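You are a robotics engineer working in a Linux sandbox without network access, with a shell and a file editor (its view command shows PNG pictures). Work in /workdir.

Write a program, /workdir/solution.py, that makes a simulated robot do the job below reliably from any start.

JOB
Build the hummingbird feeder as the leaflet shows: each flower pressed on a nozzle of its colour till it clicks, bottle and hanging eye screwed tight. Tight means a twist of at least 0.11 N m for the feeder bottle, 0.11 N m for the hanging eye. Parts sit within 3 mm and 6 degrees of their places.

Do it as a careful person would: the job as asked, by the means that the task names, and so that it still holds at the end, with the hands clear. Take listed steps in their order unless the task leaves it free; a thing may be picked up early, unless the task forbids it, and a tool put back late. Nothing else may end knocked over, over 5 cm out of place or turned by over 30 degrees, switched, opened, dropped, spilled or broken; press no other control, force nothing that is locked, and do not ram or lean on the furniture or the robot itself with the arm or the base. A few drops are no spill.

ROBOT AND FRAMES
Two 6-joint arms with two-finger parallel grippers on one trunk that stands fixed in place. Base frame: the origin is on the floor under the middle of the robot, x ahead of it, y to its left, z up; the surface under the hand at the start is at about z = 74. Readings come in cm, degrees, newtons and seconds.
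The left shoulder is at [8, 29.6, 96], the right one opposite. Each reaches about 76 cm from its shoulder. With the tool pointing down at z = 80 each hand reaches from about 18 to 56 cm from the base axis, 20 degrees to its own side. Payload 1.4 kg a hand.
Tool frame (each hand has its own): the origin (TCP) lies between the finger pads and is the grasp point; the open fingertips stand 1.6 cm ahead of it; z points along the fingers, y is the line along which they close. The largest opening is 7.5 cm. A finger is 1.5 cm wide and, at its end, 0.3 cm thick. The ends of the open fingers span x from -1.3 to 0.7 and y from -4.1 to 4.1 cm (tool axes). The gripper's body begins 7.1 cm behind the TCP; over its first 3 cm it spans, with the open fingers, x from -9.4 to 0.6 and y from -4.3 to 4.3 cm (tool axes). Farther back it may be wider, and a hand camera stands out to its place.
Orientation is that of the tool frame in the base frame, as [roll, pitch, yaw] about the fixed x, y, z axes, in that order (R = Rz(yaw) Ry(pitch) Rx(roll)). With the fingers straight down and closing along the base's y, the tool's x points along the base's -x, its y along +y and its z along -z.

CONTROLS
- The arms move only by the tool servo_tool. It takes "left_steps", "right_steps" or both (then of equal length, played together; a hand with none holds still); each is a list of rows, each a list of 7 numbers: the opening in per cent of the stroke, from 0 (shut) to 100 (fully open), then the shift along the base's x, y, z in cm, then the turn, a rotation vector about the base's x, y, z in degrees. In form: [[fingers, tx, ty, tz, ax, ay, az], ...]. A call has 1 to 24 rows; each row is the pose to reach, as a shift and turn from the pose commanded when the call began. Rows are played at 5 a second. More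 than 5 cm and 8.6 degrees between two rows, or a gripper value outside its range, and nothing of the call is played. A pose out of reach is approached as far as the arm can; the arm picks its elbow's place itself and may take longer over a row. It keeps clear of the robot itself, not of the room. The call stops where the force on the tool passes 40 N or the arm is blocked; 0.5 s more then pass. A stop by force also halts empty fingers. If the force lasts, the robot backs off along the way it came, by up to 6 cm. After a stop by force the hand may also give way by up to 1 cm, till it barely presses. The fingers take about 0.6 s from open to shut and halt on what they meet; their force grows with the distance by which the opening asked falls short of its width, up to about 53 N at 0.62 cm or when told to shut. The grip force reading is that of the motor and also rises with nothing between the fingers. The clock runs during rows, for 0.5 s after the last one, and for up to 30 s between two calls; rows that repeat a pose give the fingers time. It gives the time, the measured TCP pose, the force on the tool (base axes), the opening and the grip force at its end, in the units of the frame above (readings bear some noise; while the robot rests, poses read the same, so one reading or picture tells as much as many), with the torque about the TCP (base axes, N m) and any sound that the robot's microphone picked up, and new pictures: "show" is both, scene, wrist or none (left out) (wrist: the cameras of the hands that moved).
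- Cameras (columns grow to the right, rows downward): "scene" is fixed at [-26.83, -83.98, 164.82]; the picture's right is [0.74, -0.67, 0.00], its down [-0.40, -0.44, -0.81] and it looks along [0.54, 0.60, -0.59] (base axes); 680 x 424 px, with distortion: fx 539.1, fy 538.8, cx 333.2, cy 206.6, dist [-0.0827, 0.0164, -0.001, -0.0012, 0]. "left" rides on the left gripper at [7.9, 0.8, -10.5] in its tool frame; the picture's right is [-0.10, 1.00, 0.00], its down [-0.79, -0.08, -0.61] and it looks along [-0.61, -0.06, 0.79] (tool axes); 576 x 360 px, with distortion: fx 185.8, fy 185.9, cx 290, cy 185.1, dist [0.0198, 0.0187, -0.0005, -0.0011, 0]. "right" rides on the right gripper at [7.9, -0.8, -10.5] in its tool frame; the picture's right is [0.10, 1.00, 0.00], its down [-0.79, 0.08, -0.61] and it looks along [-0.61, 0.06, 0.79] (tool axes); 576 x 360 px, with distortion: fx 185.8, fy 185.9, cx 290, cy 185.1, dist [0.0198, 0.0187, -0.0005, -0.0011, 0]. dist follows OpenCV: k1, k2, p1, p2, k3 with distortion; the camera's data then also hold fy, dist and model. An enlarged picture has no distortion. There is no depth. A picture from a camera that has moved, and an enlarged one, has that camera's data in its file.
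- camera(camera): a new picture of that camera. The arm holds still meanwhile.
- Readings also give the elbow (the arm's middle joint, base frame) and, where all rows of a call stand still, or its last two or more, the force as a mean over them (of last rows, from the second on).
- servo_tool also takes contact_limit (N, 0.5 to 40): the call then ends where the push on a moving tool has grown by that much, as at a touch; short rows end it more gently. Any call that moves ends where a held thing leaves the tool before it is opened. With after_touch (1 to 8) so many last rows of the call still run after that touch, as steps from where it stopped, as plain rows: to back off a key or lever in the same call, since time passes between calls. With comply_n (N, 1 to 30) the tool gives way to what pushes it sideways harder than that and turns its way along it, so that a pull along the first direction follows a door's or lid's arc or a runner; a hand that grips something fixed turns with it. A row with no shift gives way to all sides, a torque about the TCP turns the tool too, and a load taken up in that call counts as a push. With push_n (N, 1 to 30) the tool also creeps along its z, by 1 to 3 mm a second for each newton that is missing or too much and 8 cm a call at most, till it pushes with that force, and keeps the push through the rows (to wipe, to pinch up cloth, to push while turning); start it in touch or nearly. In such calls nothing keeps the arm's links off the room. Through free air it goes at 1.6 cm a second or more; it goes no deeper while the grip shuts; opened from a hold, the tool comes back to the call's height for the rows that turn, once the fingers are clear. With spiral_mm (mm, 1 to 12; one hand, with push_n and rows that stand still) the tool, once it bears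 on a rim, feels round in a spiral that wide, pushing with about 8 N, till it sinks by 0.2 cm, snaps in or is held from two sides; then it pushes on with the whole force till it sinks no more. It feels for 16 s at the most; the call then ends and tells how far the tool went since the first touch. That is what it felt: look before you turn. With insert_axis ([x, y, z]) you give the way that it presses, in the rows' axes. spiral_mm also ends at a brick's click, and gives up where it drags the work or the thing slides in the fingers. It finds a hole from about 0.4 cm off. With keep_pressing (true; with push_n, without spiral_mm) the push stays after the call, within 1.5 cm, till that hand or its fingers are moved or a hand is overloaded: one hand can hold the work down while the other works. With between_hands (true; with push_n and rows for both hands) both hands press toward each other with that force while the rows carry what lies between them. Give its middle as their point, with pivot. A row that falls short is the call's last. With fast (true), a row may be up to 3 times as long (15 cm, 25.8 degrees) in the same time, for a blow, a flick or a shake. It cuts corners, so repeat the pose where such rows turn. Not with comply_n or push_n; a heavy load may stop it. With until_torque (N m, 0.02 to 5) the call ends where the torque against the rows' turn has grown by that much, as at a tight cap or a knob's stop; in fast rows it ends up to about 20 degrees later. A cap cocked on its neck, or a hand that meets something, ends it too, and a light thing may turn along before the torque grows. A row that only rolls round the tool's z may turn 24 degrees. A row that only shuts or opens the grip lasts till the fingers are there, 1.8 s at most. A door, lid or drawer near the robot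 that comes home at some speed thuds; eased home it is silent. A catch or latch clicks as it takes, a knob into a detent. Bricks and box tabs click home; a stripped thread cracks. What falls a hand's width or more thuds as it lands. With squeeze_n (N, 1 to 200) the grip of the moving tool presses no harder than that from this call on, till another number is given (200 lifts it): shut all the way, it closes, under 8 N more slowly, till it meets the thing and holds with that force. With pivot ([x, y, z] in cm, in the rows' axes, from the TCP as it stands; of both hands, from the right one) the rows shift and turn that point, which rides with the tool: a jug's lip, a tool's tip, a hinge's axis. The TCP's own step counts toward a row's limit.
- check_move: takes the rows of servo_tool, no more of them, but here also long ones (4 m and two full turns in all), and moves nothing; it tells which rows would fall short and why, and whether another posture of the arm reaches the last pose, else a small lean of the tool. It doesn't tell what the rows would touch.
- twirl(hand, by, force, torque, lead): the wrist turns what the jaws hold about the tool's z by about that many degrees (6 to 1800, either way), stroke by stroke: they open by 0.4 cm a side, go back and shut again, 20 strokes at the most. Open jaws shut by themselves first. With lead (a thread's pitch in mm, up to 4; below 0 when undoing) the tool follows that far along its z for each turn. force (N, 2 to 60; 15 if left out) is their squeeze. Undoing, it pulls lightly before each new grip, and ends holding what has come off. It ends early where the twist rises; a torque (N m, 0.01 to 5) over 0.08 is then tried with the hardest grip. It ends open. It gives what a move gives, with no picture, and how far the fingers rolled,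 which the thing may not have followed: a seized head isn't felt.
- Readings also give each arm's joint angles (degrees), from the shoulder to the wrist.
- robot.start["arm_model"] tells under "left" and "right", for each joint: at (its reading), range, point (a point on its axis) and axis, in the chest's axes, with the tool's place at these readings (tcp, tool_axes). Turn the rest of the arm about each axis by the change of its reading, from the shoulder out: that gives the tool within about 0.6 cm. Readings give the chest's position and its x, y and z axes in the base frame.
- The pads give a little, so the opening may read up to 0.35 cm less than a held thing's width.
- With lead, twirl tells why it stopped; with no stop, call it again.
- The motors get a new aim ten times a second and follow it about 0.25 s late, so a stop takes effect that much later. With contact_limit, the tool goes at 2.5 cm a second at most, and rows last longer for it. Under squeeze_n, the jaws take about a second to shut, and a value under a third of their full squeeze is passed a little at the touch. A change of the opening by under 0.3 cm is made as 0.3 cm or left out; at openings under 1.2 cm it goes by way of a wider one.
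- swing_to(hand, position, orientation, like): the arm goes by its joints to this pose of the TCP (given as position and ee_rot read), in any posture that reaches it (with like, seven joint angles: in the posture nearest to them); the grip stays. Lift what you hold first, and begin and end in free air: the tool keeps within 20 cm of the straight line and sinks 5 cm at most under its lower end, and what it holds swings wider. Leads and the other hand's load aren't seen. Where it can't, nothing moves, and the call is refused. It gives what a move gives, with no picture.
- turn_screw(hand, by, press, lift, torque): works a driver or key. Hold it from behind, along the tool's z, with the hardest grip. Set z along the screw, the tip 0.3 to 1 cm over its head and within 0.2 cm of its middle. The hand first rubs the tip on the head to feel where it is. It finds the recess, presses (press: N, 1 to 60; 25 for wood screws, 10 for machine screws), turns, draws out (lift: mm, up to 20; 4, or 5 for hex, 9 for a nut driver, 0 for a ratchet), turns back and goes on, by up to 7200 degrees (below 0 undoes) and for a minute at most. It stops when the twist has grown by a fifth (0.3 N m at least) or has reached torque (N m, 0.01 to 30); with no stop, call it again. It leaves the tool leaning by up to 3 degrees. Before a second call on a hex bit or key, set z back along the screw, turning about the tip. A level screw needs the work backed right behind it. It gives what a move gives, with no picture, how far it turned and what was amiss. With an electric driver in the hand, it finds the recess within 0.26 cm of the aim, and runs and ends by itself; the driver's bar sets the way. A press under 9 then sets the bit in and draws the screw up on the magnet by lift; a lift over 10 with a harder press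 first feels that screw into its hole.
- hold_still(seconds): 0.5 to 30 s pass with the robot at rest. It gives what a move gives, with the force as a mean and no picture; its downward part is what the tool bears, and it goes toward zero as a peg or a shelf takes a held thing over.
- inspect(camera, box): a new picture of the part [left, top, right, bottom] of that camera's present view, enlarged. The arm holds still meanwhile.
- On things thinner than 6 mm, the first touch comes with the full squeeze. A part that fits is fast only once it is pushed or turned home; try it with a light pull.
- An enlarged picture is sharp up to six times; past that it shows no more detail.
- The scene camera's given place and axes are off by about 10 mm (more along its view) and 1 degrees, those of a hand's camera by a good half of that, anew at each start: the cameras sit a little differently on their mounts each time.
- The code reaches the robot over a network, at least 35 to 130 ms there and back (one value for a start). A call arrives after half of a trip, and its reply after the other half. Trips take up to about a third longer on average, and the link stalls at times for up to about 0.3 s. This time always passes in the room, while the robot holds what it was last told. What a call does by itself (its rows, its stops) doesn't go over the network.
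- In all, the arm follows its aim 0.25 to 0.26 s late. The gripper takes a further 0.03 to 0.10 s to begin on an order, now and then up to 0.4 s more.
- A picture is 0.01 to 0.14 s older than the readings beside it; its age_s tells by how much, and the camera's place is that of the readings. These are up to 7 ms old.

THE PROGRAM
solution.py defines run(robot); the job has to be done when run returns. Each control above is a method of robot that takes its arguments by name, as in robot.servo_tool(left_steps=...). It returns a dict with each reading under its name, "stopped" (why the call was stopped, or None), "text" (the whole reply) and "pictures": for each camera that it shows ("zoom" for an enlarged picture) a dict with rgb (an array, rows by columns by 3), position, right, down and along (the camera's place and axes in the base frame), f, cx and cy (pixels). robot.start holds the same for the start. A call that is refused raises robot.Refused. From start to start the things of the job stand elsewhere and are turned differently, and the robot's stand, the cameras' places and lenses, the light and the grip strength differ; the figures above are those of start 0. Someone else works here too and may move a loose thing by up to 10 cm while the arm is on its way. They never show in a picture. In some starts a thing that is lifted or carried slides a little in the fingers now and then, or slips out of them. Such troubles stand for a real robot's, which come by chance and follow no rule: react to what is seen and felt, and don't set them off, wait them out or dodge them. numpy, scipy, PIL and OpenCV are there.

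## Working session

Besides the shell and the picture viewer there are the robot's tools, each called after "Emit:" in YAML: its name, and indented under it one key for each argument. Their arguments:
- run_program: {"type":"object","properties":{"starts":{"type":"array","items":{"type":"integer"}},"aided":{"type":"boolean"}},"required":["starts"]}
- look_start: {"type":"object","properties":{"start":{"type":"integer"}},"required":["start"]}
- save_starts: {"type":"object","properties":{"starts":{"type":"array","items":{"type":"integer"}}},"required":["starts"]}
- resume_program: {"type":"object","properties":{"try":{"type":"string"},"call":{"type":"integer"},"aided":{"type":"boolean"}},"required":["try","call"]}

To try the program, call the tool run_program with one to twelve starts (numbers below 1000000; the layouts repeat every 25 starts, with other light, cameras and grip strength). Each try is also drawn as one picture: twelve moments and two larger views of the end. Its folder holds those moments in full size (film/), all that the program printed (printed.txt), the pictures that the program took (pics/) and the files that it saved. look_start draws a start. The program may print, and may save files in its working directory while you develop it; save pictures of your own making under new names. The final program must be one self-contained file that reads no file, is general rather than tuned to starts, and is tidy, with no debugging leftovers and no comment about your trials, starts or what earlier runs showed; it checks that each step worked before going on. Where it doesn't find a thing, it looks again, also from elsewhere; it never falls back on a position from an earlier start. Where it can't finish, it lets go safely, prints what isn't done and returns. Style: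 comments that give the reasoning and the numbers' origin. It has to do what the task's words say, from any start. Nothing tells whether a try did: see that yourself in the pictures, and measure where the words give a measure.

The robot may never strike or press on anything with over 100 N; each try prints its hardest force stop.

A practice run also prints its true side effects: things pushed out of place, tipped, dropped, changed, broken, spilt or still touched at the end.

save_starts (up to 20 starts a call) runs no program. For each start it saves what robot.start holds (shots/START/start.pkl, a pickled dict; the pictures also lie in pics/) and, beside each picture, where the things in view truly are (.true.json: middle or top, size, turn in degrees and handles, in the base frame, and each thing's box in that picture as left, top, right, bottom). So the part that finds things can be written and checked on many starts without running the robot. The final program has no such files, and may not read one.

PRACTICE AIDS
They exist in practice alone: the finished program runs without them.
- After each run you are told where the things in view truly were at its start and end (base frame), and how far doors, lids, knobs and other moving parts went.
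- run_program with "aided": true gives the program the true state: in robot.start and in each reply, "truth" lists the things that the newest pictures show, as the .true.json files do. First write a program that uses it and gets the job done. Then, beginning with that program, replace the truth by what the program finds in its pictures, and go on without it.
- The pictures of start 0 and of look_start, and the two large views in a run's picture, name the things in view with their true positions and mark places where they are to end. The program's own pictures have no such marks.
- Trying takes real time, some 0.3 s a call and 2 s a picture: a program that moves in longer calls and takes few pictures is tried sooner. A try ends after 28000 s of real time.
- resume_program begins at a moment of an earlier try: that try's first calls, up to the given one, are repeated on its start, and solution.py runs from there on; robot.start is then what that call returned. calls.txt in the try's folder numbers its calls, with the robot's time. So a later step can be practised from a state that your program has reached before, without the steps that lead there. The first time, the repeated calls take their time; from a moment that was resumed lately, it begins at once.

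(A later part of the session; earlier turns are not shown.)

```bash
cd /workdir; cp -r src dev/src_059; cat src/00_head.py src/10_geometry.py src/20_shapes.py
```

```text
"""Build the hummingbird feeder as its leaflet shows.

The order is: basin, cover, three yellow and three white flowers, bottle, rain hood, ant cup and
hanging eye. The arms are soft, and their readings and the cameras' places are off by more than
the parts' fits allow. So the parts' outlines are fitted to the pictures, and one Kalman filter
learns from these fits both where the parts are and what is wrong with arms and cameras.

Every step is checked: a flower by its click, a stacked part by the height at which it is seen,
a screwed part by that height and by the twist that it takes. After a failure the hands let go,
all parts are found anew and the step is tried in another way.
"""

import contextlib
import itertools

import cv2
import numpy as np
from scipy import ndimage
from scipy.spatial import ConvexHull
from scipy.spatial.transform import Rotation

TABLE_Z = 74.0
UP = np.array([0.0, 0.0, 1.0])


class Trouble(Exception):
    """A step did not work; the text says what was seen or felt."""


class Blocked(Trouble):
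    """A move through what was taken for free air ended far from its aim."""


class Gone(Trouble):
    """A part was searched for from everywhere, in vain."""


# ---------------------------------------------------------------- geometry
# Lengths are in cm, angles in degrees; a pose is a 4 x 4 matrix.

def rot(vector):
    return cv2.Rodrigues(np.radians(np.asarray(vector, float)))[0]


def rotvec(R):
    return np.degrees(Rotation.from_matrix(R).as_rotvec())


def rx(angle):
    return rot([angle, 0, 0])


def ry(angle):
    return rot([0, angle, 0])


def rz(angle):
    return rot([0, 0, angle])


def pose(place=(0, 0, 0), R=np.eye(3)):
    T = np.eye(4)
    T[:3, :3], T[:3, 3] = R, place
    return T


def inverse(T):
    return pose(-T[:3, :3].T @ T[:3, 3], T[:3, :3].T)


def apply(T, points):
    return np.asarray(points, float) @ T[:3, :3].T + T[:3, 3]


def shifted(T, shift):
    return pose(T[:3, 3] + shift, T[:3, :3])


def nudged(T, change, about=(0, 0, 0)):
    """T shifted by change[:3] and turned by change[3:] round its own point `about`."""
    R = rot(change[3:]) @ T[:3, :3]
    return pose(apply(T, about) + change[:3] - R @ about, R)


def change_between(A, B, about=(0, 0, 0)):
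    """The change for which nudged(A, change, about) is B."""
    return np.r_[apply(B, about) - apply(A, about), rotvec(B[:3, :3] @ A[:3, :3].T)]


def length(vector):
    return np.linalg.norm(vector, axis=-1)


def unit(vector):
    return vector / (length(vector)[..., None] + 1e-12)


def heading(vector):
    return np.degrees(np.arctan2(vector[1], vector[0]))


def angle_between(a, b):
    return np.degrees(np.arccos(np.clip(unit(a) @ unit(b), -1, 1)))


def turn_onto(a, b):
    """The shortest rotation that takes direction a to direction b."""
    return rot(unit(np.cross(a, b)) * angle_between(a, b))


def grid(*axes):
    return np.stack(np.meshgrid(*axes, indexing='ij'), -1).reshape(-1, len(axes))


def circle(radius, z, count):
    t = np.arange(count) * 2 * np.pi / count
    return np.c_[radius * np.cos(t), radius * np.sin(t), np.full(count, z)]


def slopes(function, x, step=0.01):
    """The Jacobian of function at x, with the elements of x along the last axis."""
    here = function(x)
    return np.stack([(function(x + step * e) - here) / step for e in np.eye(len(x))], -1)


# -------------------------------------------------------------- kinematics
# Link lengths and joint ranges are those of robot.start["arm_model"]. The six joints are
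# counted as yaw, shoulder, elbow, wrist pitch, wrist side and roll.

SIDE = {'left': 1, 'right': -1}
UPPER_ARM, FOREARM, WRIST_LINK = 26.4, np.array([24.5, 0, 6.0]), 7.4
WRIST_TO_TCP = np.array([4.4, 0, 16.63])
STRAIGHT_ELBOW = np.degrees(np.arctan2(FOREARM[2], FOREARM[0]))
# Near straight, the elbow gains almost no reach and has to move far for every millimetre.
JOINT_LOW = np.array([-110, -88, STRAIGHT_ELBOW + 14, -88, -88, -118])
JOINT_HIGH = np.array([110, 118, 175, 88, 88, 118])
DOWN = np.diag([-1.0, 1.0, -1.0])


def arm_foot(side):
    """The point of the arm's yaw axis at the shoulder's height."""
    return np.array([6.0, 30.0 * SIDE[side], 96.0])


def skeleton(side, q):
    """The places of shoulder, elbow and both wrist joints, and the tool's pose."""
    R = rz(q[0])
    shoulder = arm_foot(side) + 2 * R[:, 0]
    elbow = shoulder + R @ ry(q[1]) @ UP * UPPER_ARM
    pitch = elbow + R @ ry(q[1] + q[2] - 90) @ FOREARM
    R = R @ ry(q[1] + q[2] + q[3] - 180)
    wrist = pitch - WRIST_LINK * R[:, 2]
    R = R @ rx(q[4]) @ rz(q[5]) @ DOWN
    return np.array([shoulder, elbow, pitch, wrist]), pose(wrist + R @ WRIST_TO_TCP, R)


def forward(side, q):
    return skeleton(side, q)[1]


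def joints_for(side, T):
    """The joint angles for a tool pose; beyond its reach the arm comes out straight."""
    wrist = apply(T, -WRIST_TO_TCP) - arm_foot(side)
    yaw = heading(wrist)
    M = rz(-yaw) @ T[:3, :3] @ DOWN
    lean, roll = np.arctan2(M[0, 2], M[2, 2]), np.arctan2(M[1, 0], M[1, 1])
    out = np.hypot(wrist[0], wrist[1]) - 2 + WRIST_LINK * np.sin(lean)
    up = wrist[2] + WRIST_LINK * np.cos(lean)
    fore = length(FOREARM)
    bend = np.arccos(np.clip((out ** 2 + up ** 2 - UPPER_ARM ** 2 - fore ** 2) / (2 * UPPER_ARM * fore), -1, 1))
    shoulder = np.arctan2(out, up) - np.arctan2(fore * np.sin(bend), UPPER_ARM + fore * np.cos(bend))
    shoulder, bend, lean, aside, roll = np.degrees([shoulder, bend, lean, np.arcsin(np.clip(-M[1, 2], -1, 1)), roll])
    elbow = bend + STRAIGHT_ELBOW
    return np.array([yaw, shoulder, elbow, lean + 180 - shoulder - elbow, aside, roll])


def highest(q):
    """The joints' upper ends; towards full stretch, the wrist's pitch comes to its end at a lower reading."""
    return JOINT_HIGH - [0, 0, 0, 0.25 * max(0, 70 - q[2]), 0, 0]


def leeway(q):
    """How far the joint nearest to an end of its range is from that end; the elbow counts half."""
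    return (np.minimum(q - JOINT_LOW, highest(q) - q) * [1, 1, 0.5, 1, 1, 1]).min()


def hand_axes(azimuth, tilt=0):
    """Tool axes with the fingers closing level, tilted from straight down towards `azimuth`.

    The hand's camera is on the side opposite to `azimuth`, so a positive tilt lowers it.
    """
    return rz(azimuth) @ ry(-tilt) @ DOWN


# ------------------------------------------------------------------ shapes

GROUND, RED, YELLOW, WHITE, GREEN, DARK_GREEN, PINK, ORANGE, BROWN, DARK, UNKNOWN = range(11)
# How each colour differs from the grey table in the three channels of View.tints.
TINT = np.array([[0, 0, 0], [.5, .25, 0], [.1, .42, .1], [.01, .02, .19], [-.24, .02, -.08],
                 [-.32, .02, -.3], [.06, .02, .13], [.38, .35, 0], [.15, .17, -.04], [0, 0, -.15], [0, 0, 0]])


class Lathe:
    """A solid of revolution, given by its (radius, height) profile."""

    def __init__(self, colour, profile, T=np.eye(4)):
        self.colour, self.profile, self.T, self.back = colour, np.array(profile, float), T, inverse(T)
        r, z = self.profile.T
        self.middle = apply(T, [0, 0, (z.min() + z.max()) / 2])
        self.radius = np.hypot(r.max(), np.ptp(z) / 2) + 0.01

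    def cast(self, origin, rays):
        """The distance along each ray to the surface (infinite where it misses), and the normal there."""
        o, d = apply(self.back, origin), rays @ self.T[:3, :3]
        (r0, z0), (dr, dz) = self.profile[:-1].T, np.diff(self.profile, axis=0).T
        flat = np.abs(dz) < 1e-6
        slope = dr / np.where(flat, 1, dz)
        e, g = r0 + slope * (o[2] - z0), slope * d[:, 2:]
        dd, od, oo = (d[:, :2] ** 2).sum(1)[:, None], (d[:, :2] @ o[:2])[:, None], o[:2] @ o[:2]
        a, b, c = dd - g * g, od - e * g, oo - e * e
        best = np.full(a.shape, np.inf)
        with np.errstate(all='ignore'):
            root = np.sqrt(b * b - a * c)
            for t in ((-b - root) / a, (-b + root) / a):
                t = np.where(flat, (z0 - o[2]) / d[:, 2:], t)
                share = np.where(flat, (np.sqrt(oo + t * (2 * od + t * dd)) - r0) / dr, (o[2] + t * d[:, 2:] - z0) / dz)
                best = np.where((share >= 0) & (share <= 1) & (t > 0), np.minimum(best, t), best)
        t, face = best.min(1), best.argmin(1)
        out = unit((o + np.minimum(t, 1e3)[:, None] * d) * [1, 1, 0])
        normals = unit(out * dz[face, None] - UP * dr[face, None])
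        return t, (normals * -np.sign((normals * d).sum(1, keepdims=True))) @ self.T[:3, :3].T

    def contours(self, origin, spacing):
        """Points and directions of all lines that may show as edges from `origin`."""
        o, points, directions = apply(self.back, origin), [], []
        for r, z in np.unique(self.profile[self.profile[:, 0] > 0.01].round(6), axis=0):
            ring = circle(r, z, int(np.clip(2 * np.pi * r / spacing, 12, 110)))
            points.append(ring)
            directions.append(np.cross(UP, ring) / r)
        for (r0, z0), (r1, z1) in zip(self.profile, self.profile[1:]):
            if abs(z1 - z0) < 0.15:
                continue
            cosine = (r0 + (r1 - r0) / (z1 - z0) * (o[2] - z0)) / max(length(o[:2]), 1e-6)
            for sign in (1, -1) if abs(cosine) < 1 else ():
                out = rz(heading(o) + sign * np.degrees(np.arccos(cosine)))[:, 0]
                line = along(out * r0 + UP * z0, out * r1 + UP * z1, spacing)
                points.append(line[0])
                directions.append(line[1])
        return apply(self.T, np.vstack(points)), np.vstack(directions) @ self.T[:3, :3].T


class Block:
    """A convex solid, given by its corners."""

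    def __init__(self, colour, corners):
        self.colour, self.corners = colour, np.array(corners, float)
        hull = ConvexHull(self.corners)
        self.planes = hull.equations
        self.edges = {tuple(sorted(np.delete(face, k))) for i, face in enumerate(hull.simplices) for k in range(3)
                      if self.planes[i, :3] @ self.planes[hull.neighbors[i, k], :3] < 0.9999}
        self.middle = self.corners.mean(0)
        self.radius = length(self.corners - self.middle).max()

    def cast(self, origin, rays):
        rate = rays @ self.planes[:, :3].T + 1e-12
        t = -(self.planes[:, :3] @ origin + self.planes[:, 3]) / rate
        entries = np.where(rate < 0, t, -np.inf)
        enter, leave = entries.max(1), np.where(rate > 0, t, np.inf).min(1)
        return np.where((enter < leave) & (enter > 0), enter, np.inf), self.planes[entries.argmax(1), :3]

    def contours(self, origin, spacing):
        lines = [along(*self.corners[list(edge)], spacing) for edge in sorted(self.edges)]
        return [np.vstack(part) for part in zip(*lines)]


def along(a, b, spacing):
    """Evenly spaced points between a and b, each with the line's direction."""
    count = int(np.clip(length(b - a) / spacing, 1, 25))
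    return a + ((np.arange(count) + 0.5) / count)[:, None] * (b - a), np.tile(unit(b - a), (count, 1))


def cast(bodies, origin, rays):
    """Distance, colour and tint of what each ray meets first among (solids, pose) bodies."""
    distance, colour, facing = np.full(len(rays), np.inf), np.full(len(rays), GROUND), np.ones(len(rays))
    for solids, T in bodies:
        o, d = apply(inverse(T), origin), rays @ T[:3, :3]
        for solid in solids:
            v = solid.middle - o
            near = np.flatnonzero(v @ v - np.maximum(d @ v, 0) ** 2 < solid.radius ** 2)
            if len(near):
                t, normals = solid.cast(o, d[near])
                nearer = t < distance[near]
                hit = near[nearer]
                distance[hit], colour[hit], facing[hit] = t[nearer], solid.colour, normals[nearer] @ T[2, :3]
    # Most light comes from above: an upright face gets about 60 % of what a level one gets.
    shade = np.where(np.isin(colour, (GROUND, DARK, PINK, GREEN, DARK_GREEN)), 0, np.clip(facing, 0, 1) - 1)
    return distance, colour, TINT[colour] + np.outer(shade, [0, 0, 0.14])


def cylinder(colour, r, z0, z1, T=np.eye(4)):
    return Lathe(colour, [(0, z0), (r, z0), (r, z1), (0, z1)], T)


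def rod(a, b, r):
    return cylinder(UNKNOWN, r, -r / 2, length(b - a) + r / 2, pose(a, turn_onto(UP, b - a)))


class Part:
    """One kind of part: what it looks like and what room it takes.

    Its frame has z along its axis and the origin in the middle of its foot as it sits in the
    feeder. `bulk` lists (radius, bottom, top) of cylinders that enclose it, and `period` is the
    turn about its axis after which it looks the same (0 for a round part).
    """

    def __init__(self, name, colour, solids, bulk, period=0):
        self.name, self.colour, self.solids, self.bulk, self.period = name, colour, solids, np.array(bulk), period
        self.radius, self.height = self.bulk[:, 0].max(), self.bulk[:, 2].max()
        r, z0, z1 = self.bulk.T
        self.middle = UP * np.average((z0 + z1) / 2, weights=r * (z1 - z0))
        self.skin = np.vstack([circle(r, z, int(6 + 3 * r)) for r, z0, z1 in bulk
                               for z in np.linspace(z0, z1, int(2 + (z1 - z0) / 2))])


def flower_part(name, colour):
    arc = np.radians(np.linspace(-86, 86, 9))
    petal = np.array([(0, 0, 1.46)] + [(.915 + .74 * np.cos(t), .74 * np.sin(t), z) for t in arc for z in (1.58, 2.03)])
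    solids = [cylinder(colour, .9, 0, 1.46), cylinder(ORANGE, .355, 1.46, 1.85)]
    solids += [Block(colour, petal @ rz(72 * k).T) for k in range(5)]
    return Part(name, colour, solids, [(.9, 0, 1.46), (1.65, 1.46, 2.03)], 72)


def nozzle_place(k):
    """Where nozzle k stands on the cover; even ones are yellow, odd ones white."""
    return rz(60 * k) @ [4.795, 0, 0] + UP * .4


# The sizes of the kit's parts, measured in enlarged pictures.
PERCH = [(8.42 + .2 * np.cos(t), 1.25 + .2 * np.sin(t)) for t in np.linspace(0, 2 * np.pi, 9)]
NOZZLE = [(1.13, 0), (.39, 0), (.39, .67), (.25, .86), (0, .86)]
BASIN = Part('basin', RED,
             [Lathe(RED, [(6.33, 2.62), (5.93, 2.62), (4.5, .38), (1.6, .38), (1.6, 5.42), (0, 5.42)]),
              Lathe(RED, PERCH),
              Lathe(GROUND, [(4.8, 0), (6.32, 2.61)])],  # from outside the bowl looks as grey as the table
             [(8.65, 0, 1.45), (6.35, 0, 2.6), (1.6, 0, 5.42)])
COVER = Part('cover', RED,
             [Lathe(RED, [(1.77, 0), (6.45, 0), (6.45, .28), (2.23, .28), (2.23, 1.72), (1.77, 1.72), (1.77, 0)]),
              *[Lathe((YELLOW, WHITE)[k % 2], NOZZLE, pose(nozzle_place(k))) for k in range(6)]],
             [(6.45, 0, .4), (2.25, 0, 1.75)], 120)
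YELLOW_FLOWER, WHITE_FLOWER = flower_part('yellow flower', YELLOW), flower_part('white flower', WHITE)
BOTTLE = Part('bottle', PINK,
              [cylinder(WHITE, 2.21, 0, 1.42), cylinder(WHITE, .41, 12, 16.6),
               Lathe(PINK, [(1.8, 1.42), (2.81, 3.2), (2.81, 10.4), (1.2, 12), (0, 12)])],
              [(2.25, 0, 2.3), (2.8, 2.3, 11), (2, 11, 12), (.4, 12, 16.6)])
HOOD = Part('hood', RED, [Lathe(RED, [(0, 1.8), (6.2, 0), (6.2, .2), (1.36, 2.1), (1.36, 3.33), (0, 3.33)])],
            [(6.2, 0, .7), (4.8, 0, 1.4), (3, 0, 2), (1.35, 0, 3.36)])
CUP = Part('ant cup', GREEN,
           [Lathe(GREEN, [(0, 0), (2.23, 0), (2.23, 1.88), (1.9, 1.88)]), Lathe(GREEN, [(.78, 1.9), (.44, 1.9)]),
            Lathe(DARK_GREEN, [(1.9, 1.88), (1.9, .3), (.78, .3), (.78, 1.9)]),
            Lathe(DARK_GREEN, [(.44, 1.9), (.44, 0)])],
           [(2.23, 0, 1.95)])
RING = [(.7, -.39), (1.4, -.39), (1.4, .39), (.7, .39), (.7, -.39)]
EYE = Part('hanging eye', WHITE,
           [Lathe(WHITE, [(.39, 0), (1.2, 0), (1.2, 1.04), (.93, 1.48), (0, 1.48)]), Lathe(DARK, [(0, 0), (.39, 0)]),
            Lathe(WHITE, RING, pose([0, 0, 2.67], ry(90)))],
           [(1.3, 0, 3.99)], 180)
# Not part of the kit: a dish with a white ball in it, to be left alone and not taken for a white part.
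BALL = [(1.67 * np.sin(t), 2.3 - 1.67 * np.cos(t)) for t in np.linspace(0, np.pi, 9)]
DISH = Part('dish', BROWN,
            [Lathe(BROWN, [(1.8, 0), (3, 1.2), (3.55, 2.8), (3.3, 2.8), (2.7, 1.3), (0, .5)]), Lathe(WHITE, BALL)],
            [(3.7, 0, 4)])

# Cuts through a finger in the tool frame, as its own camera shows it: z, thickness, x of the
# back edge. The front face is flat.
FINGER_CUTS = np.array([(1.52, .27, -.7), (-.5, .62, -2.32), (-1.24, .75, -2.75), (-3.3, 1.62, -3.97), (-5.6, 3.3, -9)])
FINGER_FRONT = .46
PALM = Block(UNKNOWN, grid([-9.4, .6], [-4.6, 4.6], [-14, -7.1]))
CAMERA_PLACE = np.array([7.9, 0, -10.5])
# The plate that carries both arms, measured in the scene picture.
PLATFORM = Block(UNKNOWN, grid([-8, 17.8], [-43.5, 43.5], [82, 87.5]))


def finger_corners(cuts, gap, sign):
    return [(x, sign * (gap / 2 + y), z) for z, thick, back in cuts
            for x, y in ((FINGER_FRONT, 0), (FINGER_FRONT, thick), (back, 0), (back, .3 * thick))]


def finger_solids(gap):
    return [Block(colour, finger_corners(FINGER_CUTS[rows], gap, sign)) for sign in (1, -1)
            for colour, rows in ((DARK, slice(0, 3)), (DARK, slice(2, 4)), (UNKNOWN, slice(3, 5)))]


def finger_points(gap):
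    z = [-5.6, -4.4, -3.3, -2.2, -1.24, -.5, .2, .9, 1.52]
    cuts = np.array([np.interp(z, FINGER_CUTS[::-1, 0], column[::-1]) for column in FINGER_CUTS.T]).T
    return np.vstack([finger_corners(cuts, gap, sign) for sign in (1, -1)])


# Balls (x, y, z, radius in the tool frame) that enclose palm, wrist, camera and camera stalk.
PALM_SPOTS = grid(np.linspace(-8.3, -.5, 5), np.linspace(-3.4, 3.4, 5), [-8.3, -10.3, -12.3])
HAND_BALLS = np.array([(*spot, 1.3) for spot in PALM_SPOTS]
                      + [(-4.4, 0, z, 3.6) for z in (-14, -16.6)]
                      + [(*CAMERA_PLACE + [0, y, 0], 1.7) for y in (-.8, .8)]
                      + [(x, 0, -12, 1.2) for x in (1.5, 3.5, 5.5)])
```

```bash
cd /workdir; cat src/30_vision.py src/35_search.py src/40_beliefs.py
```

```text
# ------------------------------------------------------------------ vision

def picture_pose(picture):
    """The pose of the camera as it was read when the picture was taken."""
    u, _, v = np.linalg.svd(np.array([picture['right'], picture['down'], picture['along']]).T)
    return pose(picture['position'], u @ v)


class View:
    """A picture, with the lens and the believed pose T of the camera that took it."""

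    def __init__(self, picture, camera):
        self.camera, self.T = camera, camera.pose()
        self.size = np.array(picture['rgb'].shape[1::-1])
        self.focal = np.array([picture['f'], picture.get('fy', picture['f'])])
        self.centre = np.array([picture['cx'], picture['cy']])
        self.lens = picture.get('dist', np.zeros(5))
        self.rgb = cv2.GaussianBlur(picture['rgb'].astype(np.float32), (0, 0), 0.7)
        # Redness, yellowness and log brightness: steps in them do not depend on how bright the light is.
        r, g, b = cv2.split(self.rgb)
        total = r + g + b + 12
        tints = np.dstack([(r - g) / total, ((r + g) / 2 - b) / total, 0.3 * np.log(total)])
        self.tints = cv2.GaussianBlur(tints, (0, 0), 0.7)

    @property
    def place(self):
        return self.T[:3, 3]

    def distort(self, xy):
        k1, k2, p1, p2, k3 = self.lens
        x, y = xy[..., 0], xy[..., 1]
        r = np.minimum(x * x + y * y, 4)
        gain = 1 + r * (k1 + r * (k2 + r * k3))
        return np.stack([x * gain + 2 * p1 * x * y + p2 * (r + 2 * x * x),
                         y * gain + p1 * (r + 2 * y * y) + 2 * p2 * x * y], -1)

    def pixels(self, points):
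        seen = (np.asarray(points, float) - self.place) @ self.T[:3, :3]
        return self.distort(seen[..., :2] / np.maximum(seen[..., 2:], 1e-3)) * self.focal + self.centre

    def rays(self, pixels):
        aim = np.clip((np.asarray(pixels, float) - self.centre) / self.focal, -3, 3)
        xy = aim
        for _ in range(8):
            xy = xy + 0.85 * (aim - self.distort(xy))
        return unit(np.concatenate([xy, np.ones_like(xy[..., :1])], -1) @ self.T[:3, :3].T)

    def at_height(self, pixels, z):
        rays = self.rays(pixels)
        return self.place + rays * (z - self.place[2]) / np.minimum(rays[..., 2:], -1e-3)

    def shows(self, pixels, margin=3):
        return ((pixels > margin) & (pixels < self.size - 1 - margin)).all(-1)

    def scale(self, point):
        """Pixels per cm at a point."""
        return self.focal[0] / max((point - self.place) @ self.T[:3, 2], 1)


def sample(image, pixels):
    return cv2.remap(image, pixels.astype(np.float32), None, cv2.INTER_LINEAR, borderMode=cv2.BORDER_REPLICATE)


def contrasts(tints):
    """How some tints differ from their mean, as a unit vector: the product of two is their correlation."""
    return unit((tints - tints.mean(0)).ravel())


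class Outline:
    """Points of a body at which the picture should change from one known colour to another."""

    def __init__(self, view, solids, T, others, spacing=4):
        self.view = view
        scale = view.scale(apply(T, solids[0].middle))
        lines = [s.contours(apply(inverse(T), view.place), spacing / scale) for s in solids if s.colour != UNKNOWN]
        local, directions = [np.vstack(part) for part in zip(*lines)]
        points = apply(T, local)
        pixels = view.pixels(points)
        keep = view.shows(pixels)
        local, directions, points, pixels = local[keep], directions[keep], points[keep], pixels[keep]
        normals = unit(view.pixels(points + 0.01 * directions @ T[:3, :3].T) - pixels)[:, ::-1] * [1, -1]
        rays, distance = unit(points - view.place), length(points - view.place)
        aside = view.rays(pixels + 0.25 * normals) - view.rays(pixels)
        both = cast([(solids, T), *others], view.place, unit(np.vstack([rays - aside, rays + aside])))
        depth, colour, tint = [a.reshape(2, len(rays), *a.shape[1:]) for a in both]
        step = tint[1] - tint[0]
        # In shade, white plastic and bare metal may be as grey as the table, or darker; yet their rims mostly show.
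        white = np.diff((colour == WHITE) * 1.0, axis=0)[0]
        faint = (white != 0) & (length(step) < 0.12)
        step[faint] = np.outer(white[faint], [0, 0, 0.12])
        # A ray a quarter of a pixel inside a round outline meets the surface a little before it.
        in_sight = np.abs(depth.min(0) - distance) < max(0.35, 1.5 / np.sqrt(scale))
        keep = (length(step) > 0.085) & (colour != UNKNOWN).all(0) & in_sight
        self.local, self.normals, step = local[keep], normals[keep], step[keep]
        depth = np.minimum(depth[:, keep], 1e3)
        self.outward = np.where(np.abs(depth[1] - depth[0]) > 0.1, np.sign(depth[1] - depth[0]), 0)
        self.step = step / (step * step).sum(1, keepdims=True)
        # Sun and shadow can turn a step in brightness round, but not a step in colour.
        self.fickle = length(step[:, :2]) < 0.1
        self.trust = np.where((colour[0] == colour[1]) | faint, 0.4, 1.0)[keep]

    def __len__(self):
        return len(self.local)

    def rises(self, steps, rows=slice(None)):
        """Steps of tint across the points, as shares of the steps expected there."""
        rise = np.einsum('nsk,nk->ns', steps, self.step[rows])
        return np.where(self.fickle[rows, None], np.maximum(rise, -0.5 * rise), rise)

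    def scores(self, pixels, width, rows):
        """How well the steps fit for each of many placings (points x placings x 2)."""
        across = width * self.normals[rows, None]
        steps = sample(self.view.tints, pixels + across) - sample(self.view.tints, pixels - across)
        return np.average(np.tanh(self.rises(steps, rows) / 0.5), 0, self.trust[rows])

    def edges(self, pixels, reach):
        """The matching edge across each point, to a fraction of a pixel, and a weight for it."""
        s = np.arange(-reach - 1.5, reach + 1.6, 0.5)
        line = sample(self.view.tints, pixels[:, None] + s[:, None] * self.normals[:, None])
        rise = self.rises(line[:, 4:] - line[:, :-4])
        peak = (rise[:, 1:-1] >= rise[:, :-2]) & (rise[:, 1:-1] > rise[:, 2:])
        rise, s = rise[:, 1:-1], s[3:-3]
        merit = np.where(peak, np.tanh(rise / 0.3) * (1 - 0.5 * (s / (reach + 0.5)) ** 2), 0)
        best = merit.argmax(1)
        weight = np.where(merit.max(1) > 0, np.clip((rise[np.arange(len(best)), best] - 0.05) / 0.12, 0, 1), 0)
        # Blur mixes the plain colours evenly, so the edge's exact place is taken from those.
        offset, s = s[best], np.arange(-2, 2.1, 0.5)
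        for _ in range(2):
            line = sample(self.view.rgb, pixels[:, None] + (offset[:, None] + s)[..., None] * self.normals[:, None])
            rise = np.maximum(np.einsum('nsk,nk->ns', np.diff(line, axis=1), line[:, -1] - line[:, 0]), 0) ** 3 + 1e-9
            offset = offset + rise @ (s[1:] - 0.25) / rise.sum(1)
        return pixels + offset[:, None] * self.normals, weight


class Fit:
    """Where a body's outline best matches a picture, near the pose `expected`.

    `doubt` is the covariance of the change (see nudged) from that pose; `seen` is a pose that
    is already known to match roughly. The result is the change and its covariance, the share of
    the outline that lies on edges (`quality`) and how many standard deviations the change
    amounts to (`surprise`).
    """

    def __init__(self, view, solids, about, expected, doubt, others, seen=None):
        self.view, self.solids, self.about, self.expected, self.others = view, solids, about, expected, others
        self.doubt, self.change, self.quality, self.count, self.surprise = doubt, np.zeros(6), 0.0, 0, 0.0
        # The shapes are true to about 0.25 mm.
        self.tolerance = max(0.8, 0.025 * view.scale(apply(expected, about)))
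        if seen is not None:
            self.change = change_between(expected, seen, about)
        if seen is not None or self.scan():
            self.refine()

    @property
    def T(self):
        return nudged(self.expected, self.change, self.about)

    def outline(self, spacing=4):
        return Outline(self.view, self.solids, self.T, self.others, spacing)

    def misfit(self, outline, edges, change):
        pixels = self.view.pixels(apply(nudged(self.expected, change, self.about), outline.local))
        return ((pixels - edges) * outline.normals).sum(1)

    def scan(self):
        """Try changes on a grid within three standard deviations, finer each time."""
        outline = self.outline(5)
        if len(outline) < 10:
            return False
        rows = np.linspace(0, len(outline) - 1, min(len(outline), 90)).astype(int)
        root = np.linalg.cholesky(self.doubt)
        effect = slopes(lambda c: self.misfit(outline, 0, c), np.zeros(6)) @ root
        _, strength, axes = np.linalg.svd(effect / np.sqrt(len(outline)), full_matrices=False)
        best, span = np.zeros(6), 3 * strength
        while span.max() > 1.5:
            pitch = 1.2
            while np.prod(2 * (span // pitch) + 1) > 3000:
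                pitch *= 1.1
            trials = best + grid(*[np.arange(-n, n + 1) * pitch for n in span // pitch]) / (strength + 1e-9)
            changes = (trials @ axes) @ root.T
            turns = Rotation.from_rotvec(np.radians(changes[:, 3:])).as_matrix()
            arms = (outline.local[rows] - self.about) @ self.expected[:3, :3].T
            points = np.einsum('sij,nj->nsi', turns, arms) + changes[:, :3] + apply(self.expected, self.about)
            merit = outline.scores(self.view.pixels(points), max(1.5, 0.9 * pitch), rows) - 0.006 * (trials ** 2).sum(1)
            best, self.change = trials[merit.argmax()], changes[merit.argmax()]
            span = np.minimum(span, 1.2 * pitch)
        return True

    def refine(self):
        """Robust least squares on the edges. A seventh unknown lets all edges lie a little
        outside or inside the true outline, as blur and glare make them."""
        prior = np.zeros((7, 7))
        prior[:6, :6], prior[6, 6] = np.linalg.inv(self.doubt), 1 / (0.4 * self.tolerance) ** 2
        x = np.r_[self.change, 0]
        for reach in np.array([3.5, 2.5, 2, 2]) + self.tolerance - 0.8:
            outline = self.outline()
            if len(outline) < 10:
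                return
            edges, weight = outline.edges(self.view.pixels(apply(self.T, outline.local)), reach)
            J = np.c_[slopes(lambda c: self.misfit(outline, edges, c), x[:6]), outline.outward]
            for _ in range(3):
                misfit = self.misfit(outline, edges, x[:6]) + x[6] * outline.outward
                w = 0.5 * weight * outline.trust / (1 + (2 * misfit / reach) ** 2) ** 2 / self.tolerance ** 2
                H = J.T @ (J * w[:, None]) + prior
                x = x - np.linalg.solve(H, J.T @ (w * misfit) + prior @ x)
            self.change = x[:6]
        self.covariance, self.count = np.linalg.inv(H)[:6, :6], len(outline)
        self.quality = np.average((np.abs(misfit) < self.tolerance) & (weight > 0.3), weights=outline.trust)
        self.surprise = np.sqrt(self.change @ prior[:6, :6] @ self.change)


# ---------------------------------------------------------------- searching

CELL = 0.4
TABLE_CELLS = grid(np.arange(18, 82, CELL), np.arange(-62, 62, CELL), [TABLE_Z]).reshape(160, -1, 3)


def resting(tilt, height):
    """A part at rest on the table: the tilt of its axis and the height of its foot."""
    return pose([0, 0, TABLE_Z + height], ry(tilt))


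# The ways in which parts come to rest, the most upright first. They follow from the shapes.
STANDING = resting(0, 0)
FLOWER_RESTS = [STANDING, resting(68, .83), resting(180, 2.03)]
RESTS = {BASIN: [STANDING], COVER: [STANDING], HOOD: [STANDING], DISH: [STANDING],
         CUP: [STANDING, resting(90, 2.23), resting(180, 1.9)], YELLOW_FLOWER: FLOWER_RESTS, WHITE_FLOWER: FLOWER_RESTS,
         BOTTLE: [STANDING, resting(90, 2.81)], EYE: [STANDING, resting(86, 1.2) @ pose(R=rz(90)), resting(106, 1.45)]}
# The least sum of quality and likeness for a find; it lies between what a part scores and what
# other things score for it. A plain shape also fits on a richer one (the hood on the cover, the
# eye on a flower or the ball), so the rich ones are searched for first.
LEAST_SCORE = {BASIN: 1.48, COVER: 1.5, HOOD: 1.76, CUP: 1.35, YELLOW_FLOWER: 1.38, DISH: 1.12,
               BOTTLE: 1.38, WHITE_FLOWER: 1.15, EYE: 1.15}


def rolling(part, T):
    """The covariance of a part's turn about its axis: a lying flower stays on one petal, on two or in between."""
    axis = np.r_[0, 0, 0, T[:3, 2]]
    return np.outer(axis, axis) * 18 ** 2 * (RESTS[part] is FLOWER_RESTS and abs(T[2, 2]) < 0.8)


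def blobs(view, part, z):
    """Places at the height z where a view has a patch of the part's colour and size, best first."""
    places = TABLE_CELLS + (z - TABLE_Z) * UP
    pixels, tint = view.pixels(places), TINT[part.colour]
    size = min(part.radius, 6) / CELL
    colour = cv2.GaussianBlur(sample(view.tints, pixels) @ tint / (tint @ tint), (0, 0), 0.4 * size)
    # A patch stands out from two thirds of its surroundings; a sunbeam or the leaflet's edge does not.
    around = [ndimage.shift(colour, step[:2], order=0, mode='nearest') for step in circle(1.9 * size, 0, 12)]
    merit = colour - np.sort(around, 0)[-4]
    peaks = (merit == cv2.dilate(merit, np.ones((7, 7)))) & view.shows(pixels) & (merit > 0.09)
    return places[peaks][np.argsort(-merit[peaks])]


def likeness(view, part, T, others, riders):
    """The correlation of the tints in and round a part with those that it should add to the picture.

    It is 0 if more than a quarter of the part is hidden or outside the picture.
    """
    corners, margin = view.pixels(apply(T, part.skin)), 0.8 * view.scale(T[:3, 3]) + 2
    pixels = grid(*np.linspace(corners.min(0) - margin, corners.max(0) + margin, 44).T)
    rays, shown = view.rays(pixels), view.shows(pixels, 0)
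    distance, colour, tints = cast([(part.solids, T)] + [(solids, T @ U) for solids, U in riders], view.place, rays)
    other_distance, other_colour, behind = cast(others, view.place, rays)
    inside = colour != GROUND
    free = shown & ((other_distance > distance) | (other_colour == GROUND))
    around = shown & ~inside & (other_colour != UNKNOWN)
    if (free & inside).sum() <= 0.75 * inside.sum() or around.sum() < 10:
        return 0.0
    seen, expected = sample(view.tints, pixels[None])[0] - behind, (tints - behind) * inside[:, None]
    seen = seen - np.median(seen[around], 0)
    seen[~inside, 2] = np.maximum(seen[~inside, 2], 0)  # a shadow beside the part does not speak against it
    weights = [1, 1, 0.7]  # sun and shadow make brightness less telling than colour
    return unit((seen[free] * weights).ravel()) @ unit((expected[free] * weights).ravel())


def sighting(view, part, rest, place, others, riders=(), sway=2):
    """(score, pose, rest) of a part that rests with its middle near a place, turned in any way.

    `riders` are the bodies that sit on the part, in its frame; `sway` is the doubt of its tilt.
    """
    def fit_near(T, doubt):
        around = others + [(solids, T @ U) for solids, U in riders]
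        return Fit(view, part.solids, part.middle, T, doubt + rolling(part, T), around)

    period = part.period if abs(rest[2, 2]) > 0.99 else 360
    count = max(1, int(np.ceil(period / 40)))
    place = view.at_height(view.pixels(place), apply(rest, part.middle)[2])
    # A camera that is two degrees off misjudges the distance of a place on the table by 5 %.
    doubt = np.diag([0.2 + 0.1 * max(2 * part.radius, part.height)] * 3 + [sway, sway, 1 + period / count / 4]) ** 2
    doubt[:3, :3] += np.outer(place - view.place, place - view.place) * 0.05 ** 2
    turns = [pose(R=rz(period * k / count)) @ rest for k in range(count)]
    best = max((fit_near(shifted(T, place - apply(T, part.middle)), doubt) for T in turns), key=lambda fit: fit.quality)
    best = max(best, fit_near(best.T, doubt / 4), key=lambda fit: fit.quality)
    return best.quality + likeness(view, part, best.T, others, riders), best.T, rest


# ----------------------------------------------------------------- beliefs

class Beliefs:
    """One Kalman filter over the errors of arms and cameras and the poses of all parts.

    Its nodes (Scene, Arm, Lens, Thing) each own some of its numbers, and give pose(x) in the
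    base frame for any value x of all of them.
    """

    def __init__(self):
        self.x, self.P = np.zeros(0), np.zeros((0, 0))

    def add(self, deviation, mean=0.0):
        own = np.arange(len(deviation)) + len(self.x)
        self.x, self.P = np.r_[self.x, np.zeros(len(own)) + mean], np.pad(self.P, (0, len(own)))
        self.P[own, own] = np.square(deviation)
        return own

    def fade(self, own, keep, covariance):
        """Keep a share of what is known about some numbers, and add new doubt to them."""
        self.x[own] *= keep
        self.P[own] *= keep
        self.P[:, own] *= keep
        self.P[np.ix_(own, own)] += covariance

    def doubt(self, node, observer, about):
        """How each number moves `node` as seen from `observer`, and the covariance of that."""
        used = np.unique(np.r_[node.numbers(), observer.numbers()])
        here, there = node.pose(), observer.pose()

        def apparent(values):
            x = self.x.copy()
            x[used] = values
            return change_between(here, there @ inverse(observer.pose(x)) @ node.pose(x), about)

        effect = np.zeros((6, len(self.x)))
        effect[:, used] = slopes(apparent, self.x[used])
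        return effect, effect @ self.P @ effect.T

    def weigh(self, effect, surprise, noise):
        """Take in a measurement that is off its expected value by `surprise`."""
        gain = self.P @ effect.T @ np.linalg.inv(effect @ self.P @ effect.T + noise)
        self.x = self.x + gain @ surprise
        self.P = self.P - gain @ effect @ self.P

    def learn(self, effect, fit):
        """Take in a Fit, which has already weighed its picture against the doubt."""
        gain = self.P @ effect.T @ np.linalg.inv(fit.doubt)
        self.x = self.x + gain @ fit.change
        self.P = self.P - gain @ (fit.doubt - fit.covariance) @ gain.T
        self.P = (self.P + self.P.T) / 2


class Node:
    """A pose T in the frame of a parent node (or the base frame), with six numbers for its error."""

    about = np.zeros(3)

    def __init__(self, beliefs, parent, T, deviation):
        self.beliefs, self.parent, self.T = beliefs, parent, T
        self.own = beliefs.add(deviation)

    def numbers(self):
        return self.own if self.parent is None else np.r_[self.own, self.parent.numbers()]

    def local(self, x=None):
        return nudged(self.T, (self.beliefs.x if x is None else x)[self.own], self.about)

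    def pose(self, x=None):
        return self.local(x) if self.parent is None else self.parent.pose(x) @ self.local(x)

    @property
    def place(self):
        return self.pose()[:3, 3]


class Camera(Node):
    """A camera that sits off its given pose T by about `shift` (twice that along its view) and `turn`."""

    def __init__(self, beliefs, name, arm, T, shift, turn):
        super().__init__(beliefs, arm, T, [shift] * 3 + [turn] * 3)
        beliefs.fade(self.own[:3], 1, 3 * shift ** 2 * np.outer(T[:3, 2], T[:3, 2]))
        self.name = name


class Thing(Node):
    """A part on the table (no parent), in a hand (an Arm) or on the feeder (another Thing)."""

    def __init__(self, beliefs, part):
        super().__init__(beliefs, None, np.eye(4), np.zeros(6))
        self.part, self.name, self.about = part, part.name, part.middle
        # `rests` are the ways in which it may be resting when it is searched for. Only things
        # whose shape and turn are well known are `tracked`, that is, measured in every picture.
        self.rests = RESTS[part][-1:] if part in (BOTTLE, EYE) else [STANDING]
        self.found, self.tracked = False, part is not DISH

    @property
    def known(self):
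        return self.found and (not isinstance(self.parent, Thing) or self.parent.known)

    @property
    def middle(self):
        return apply(self.pose(), self.about)

    def carriers(self):
        """The things and the arm that this one rests on, nearest first."""
        above = self.parent.carriers() if isinstance(self.parent, Thing) else []
        return [] if self.parent is None else [self.parent] + above

    def put(self, parent, T, deviation):
        """Believe the thing at T in its parent's frame, forgetting where it was before."""
        self.found, self.parent, self.T = True, parent, T
        self.beliefs.fade(self.own, 0, self.covariance(deviation) + rolling(self.part, T) * (parent is None))

    def lose(self):
        """It is somewhere else, and may have fallen over. The best guess is the table right below."""
        T = self.pose()
        self.put(None, shifted(T, (TABLE_Z - apply(T, self.part.skin)[:, 2].min()) * UP), np.zeros(6))
        self.found, self.rests = False, RESTS[self.part]

    def unsettle(self, deviation):
        self.beliefs.fade(self.own, 1, self.covariance(deviation))

    def covariance(self, deviation):
        keep = np.eye(6)
        if not self.part.period:
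            keep[3:, 3:] -= np.outer(self.T[:3, 2], self.T[:3, 2])
        return keep @ np.diag(np.square(deviation)) @ keep


def on_table(shift, turn, upright=True):
    """The deviations of a thing that rests on the table: it slides and spins, and rocks if it lies."""
    return [shift, shift, 0.02, 0.15, 0.15, turn] if upright else [shift, shift, 0.05, 2, 2, turn]
```

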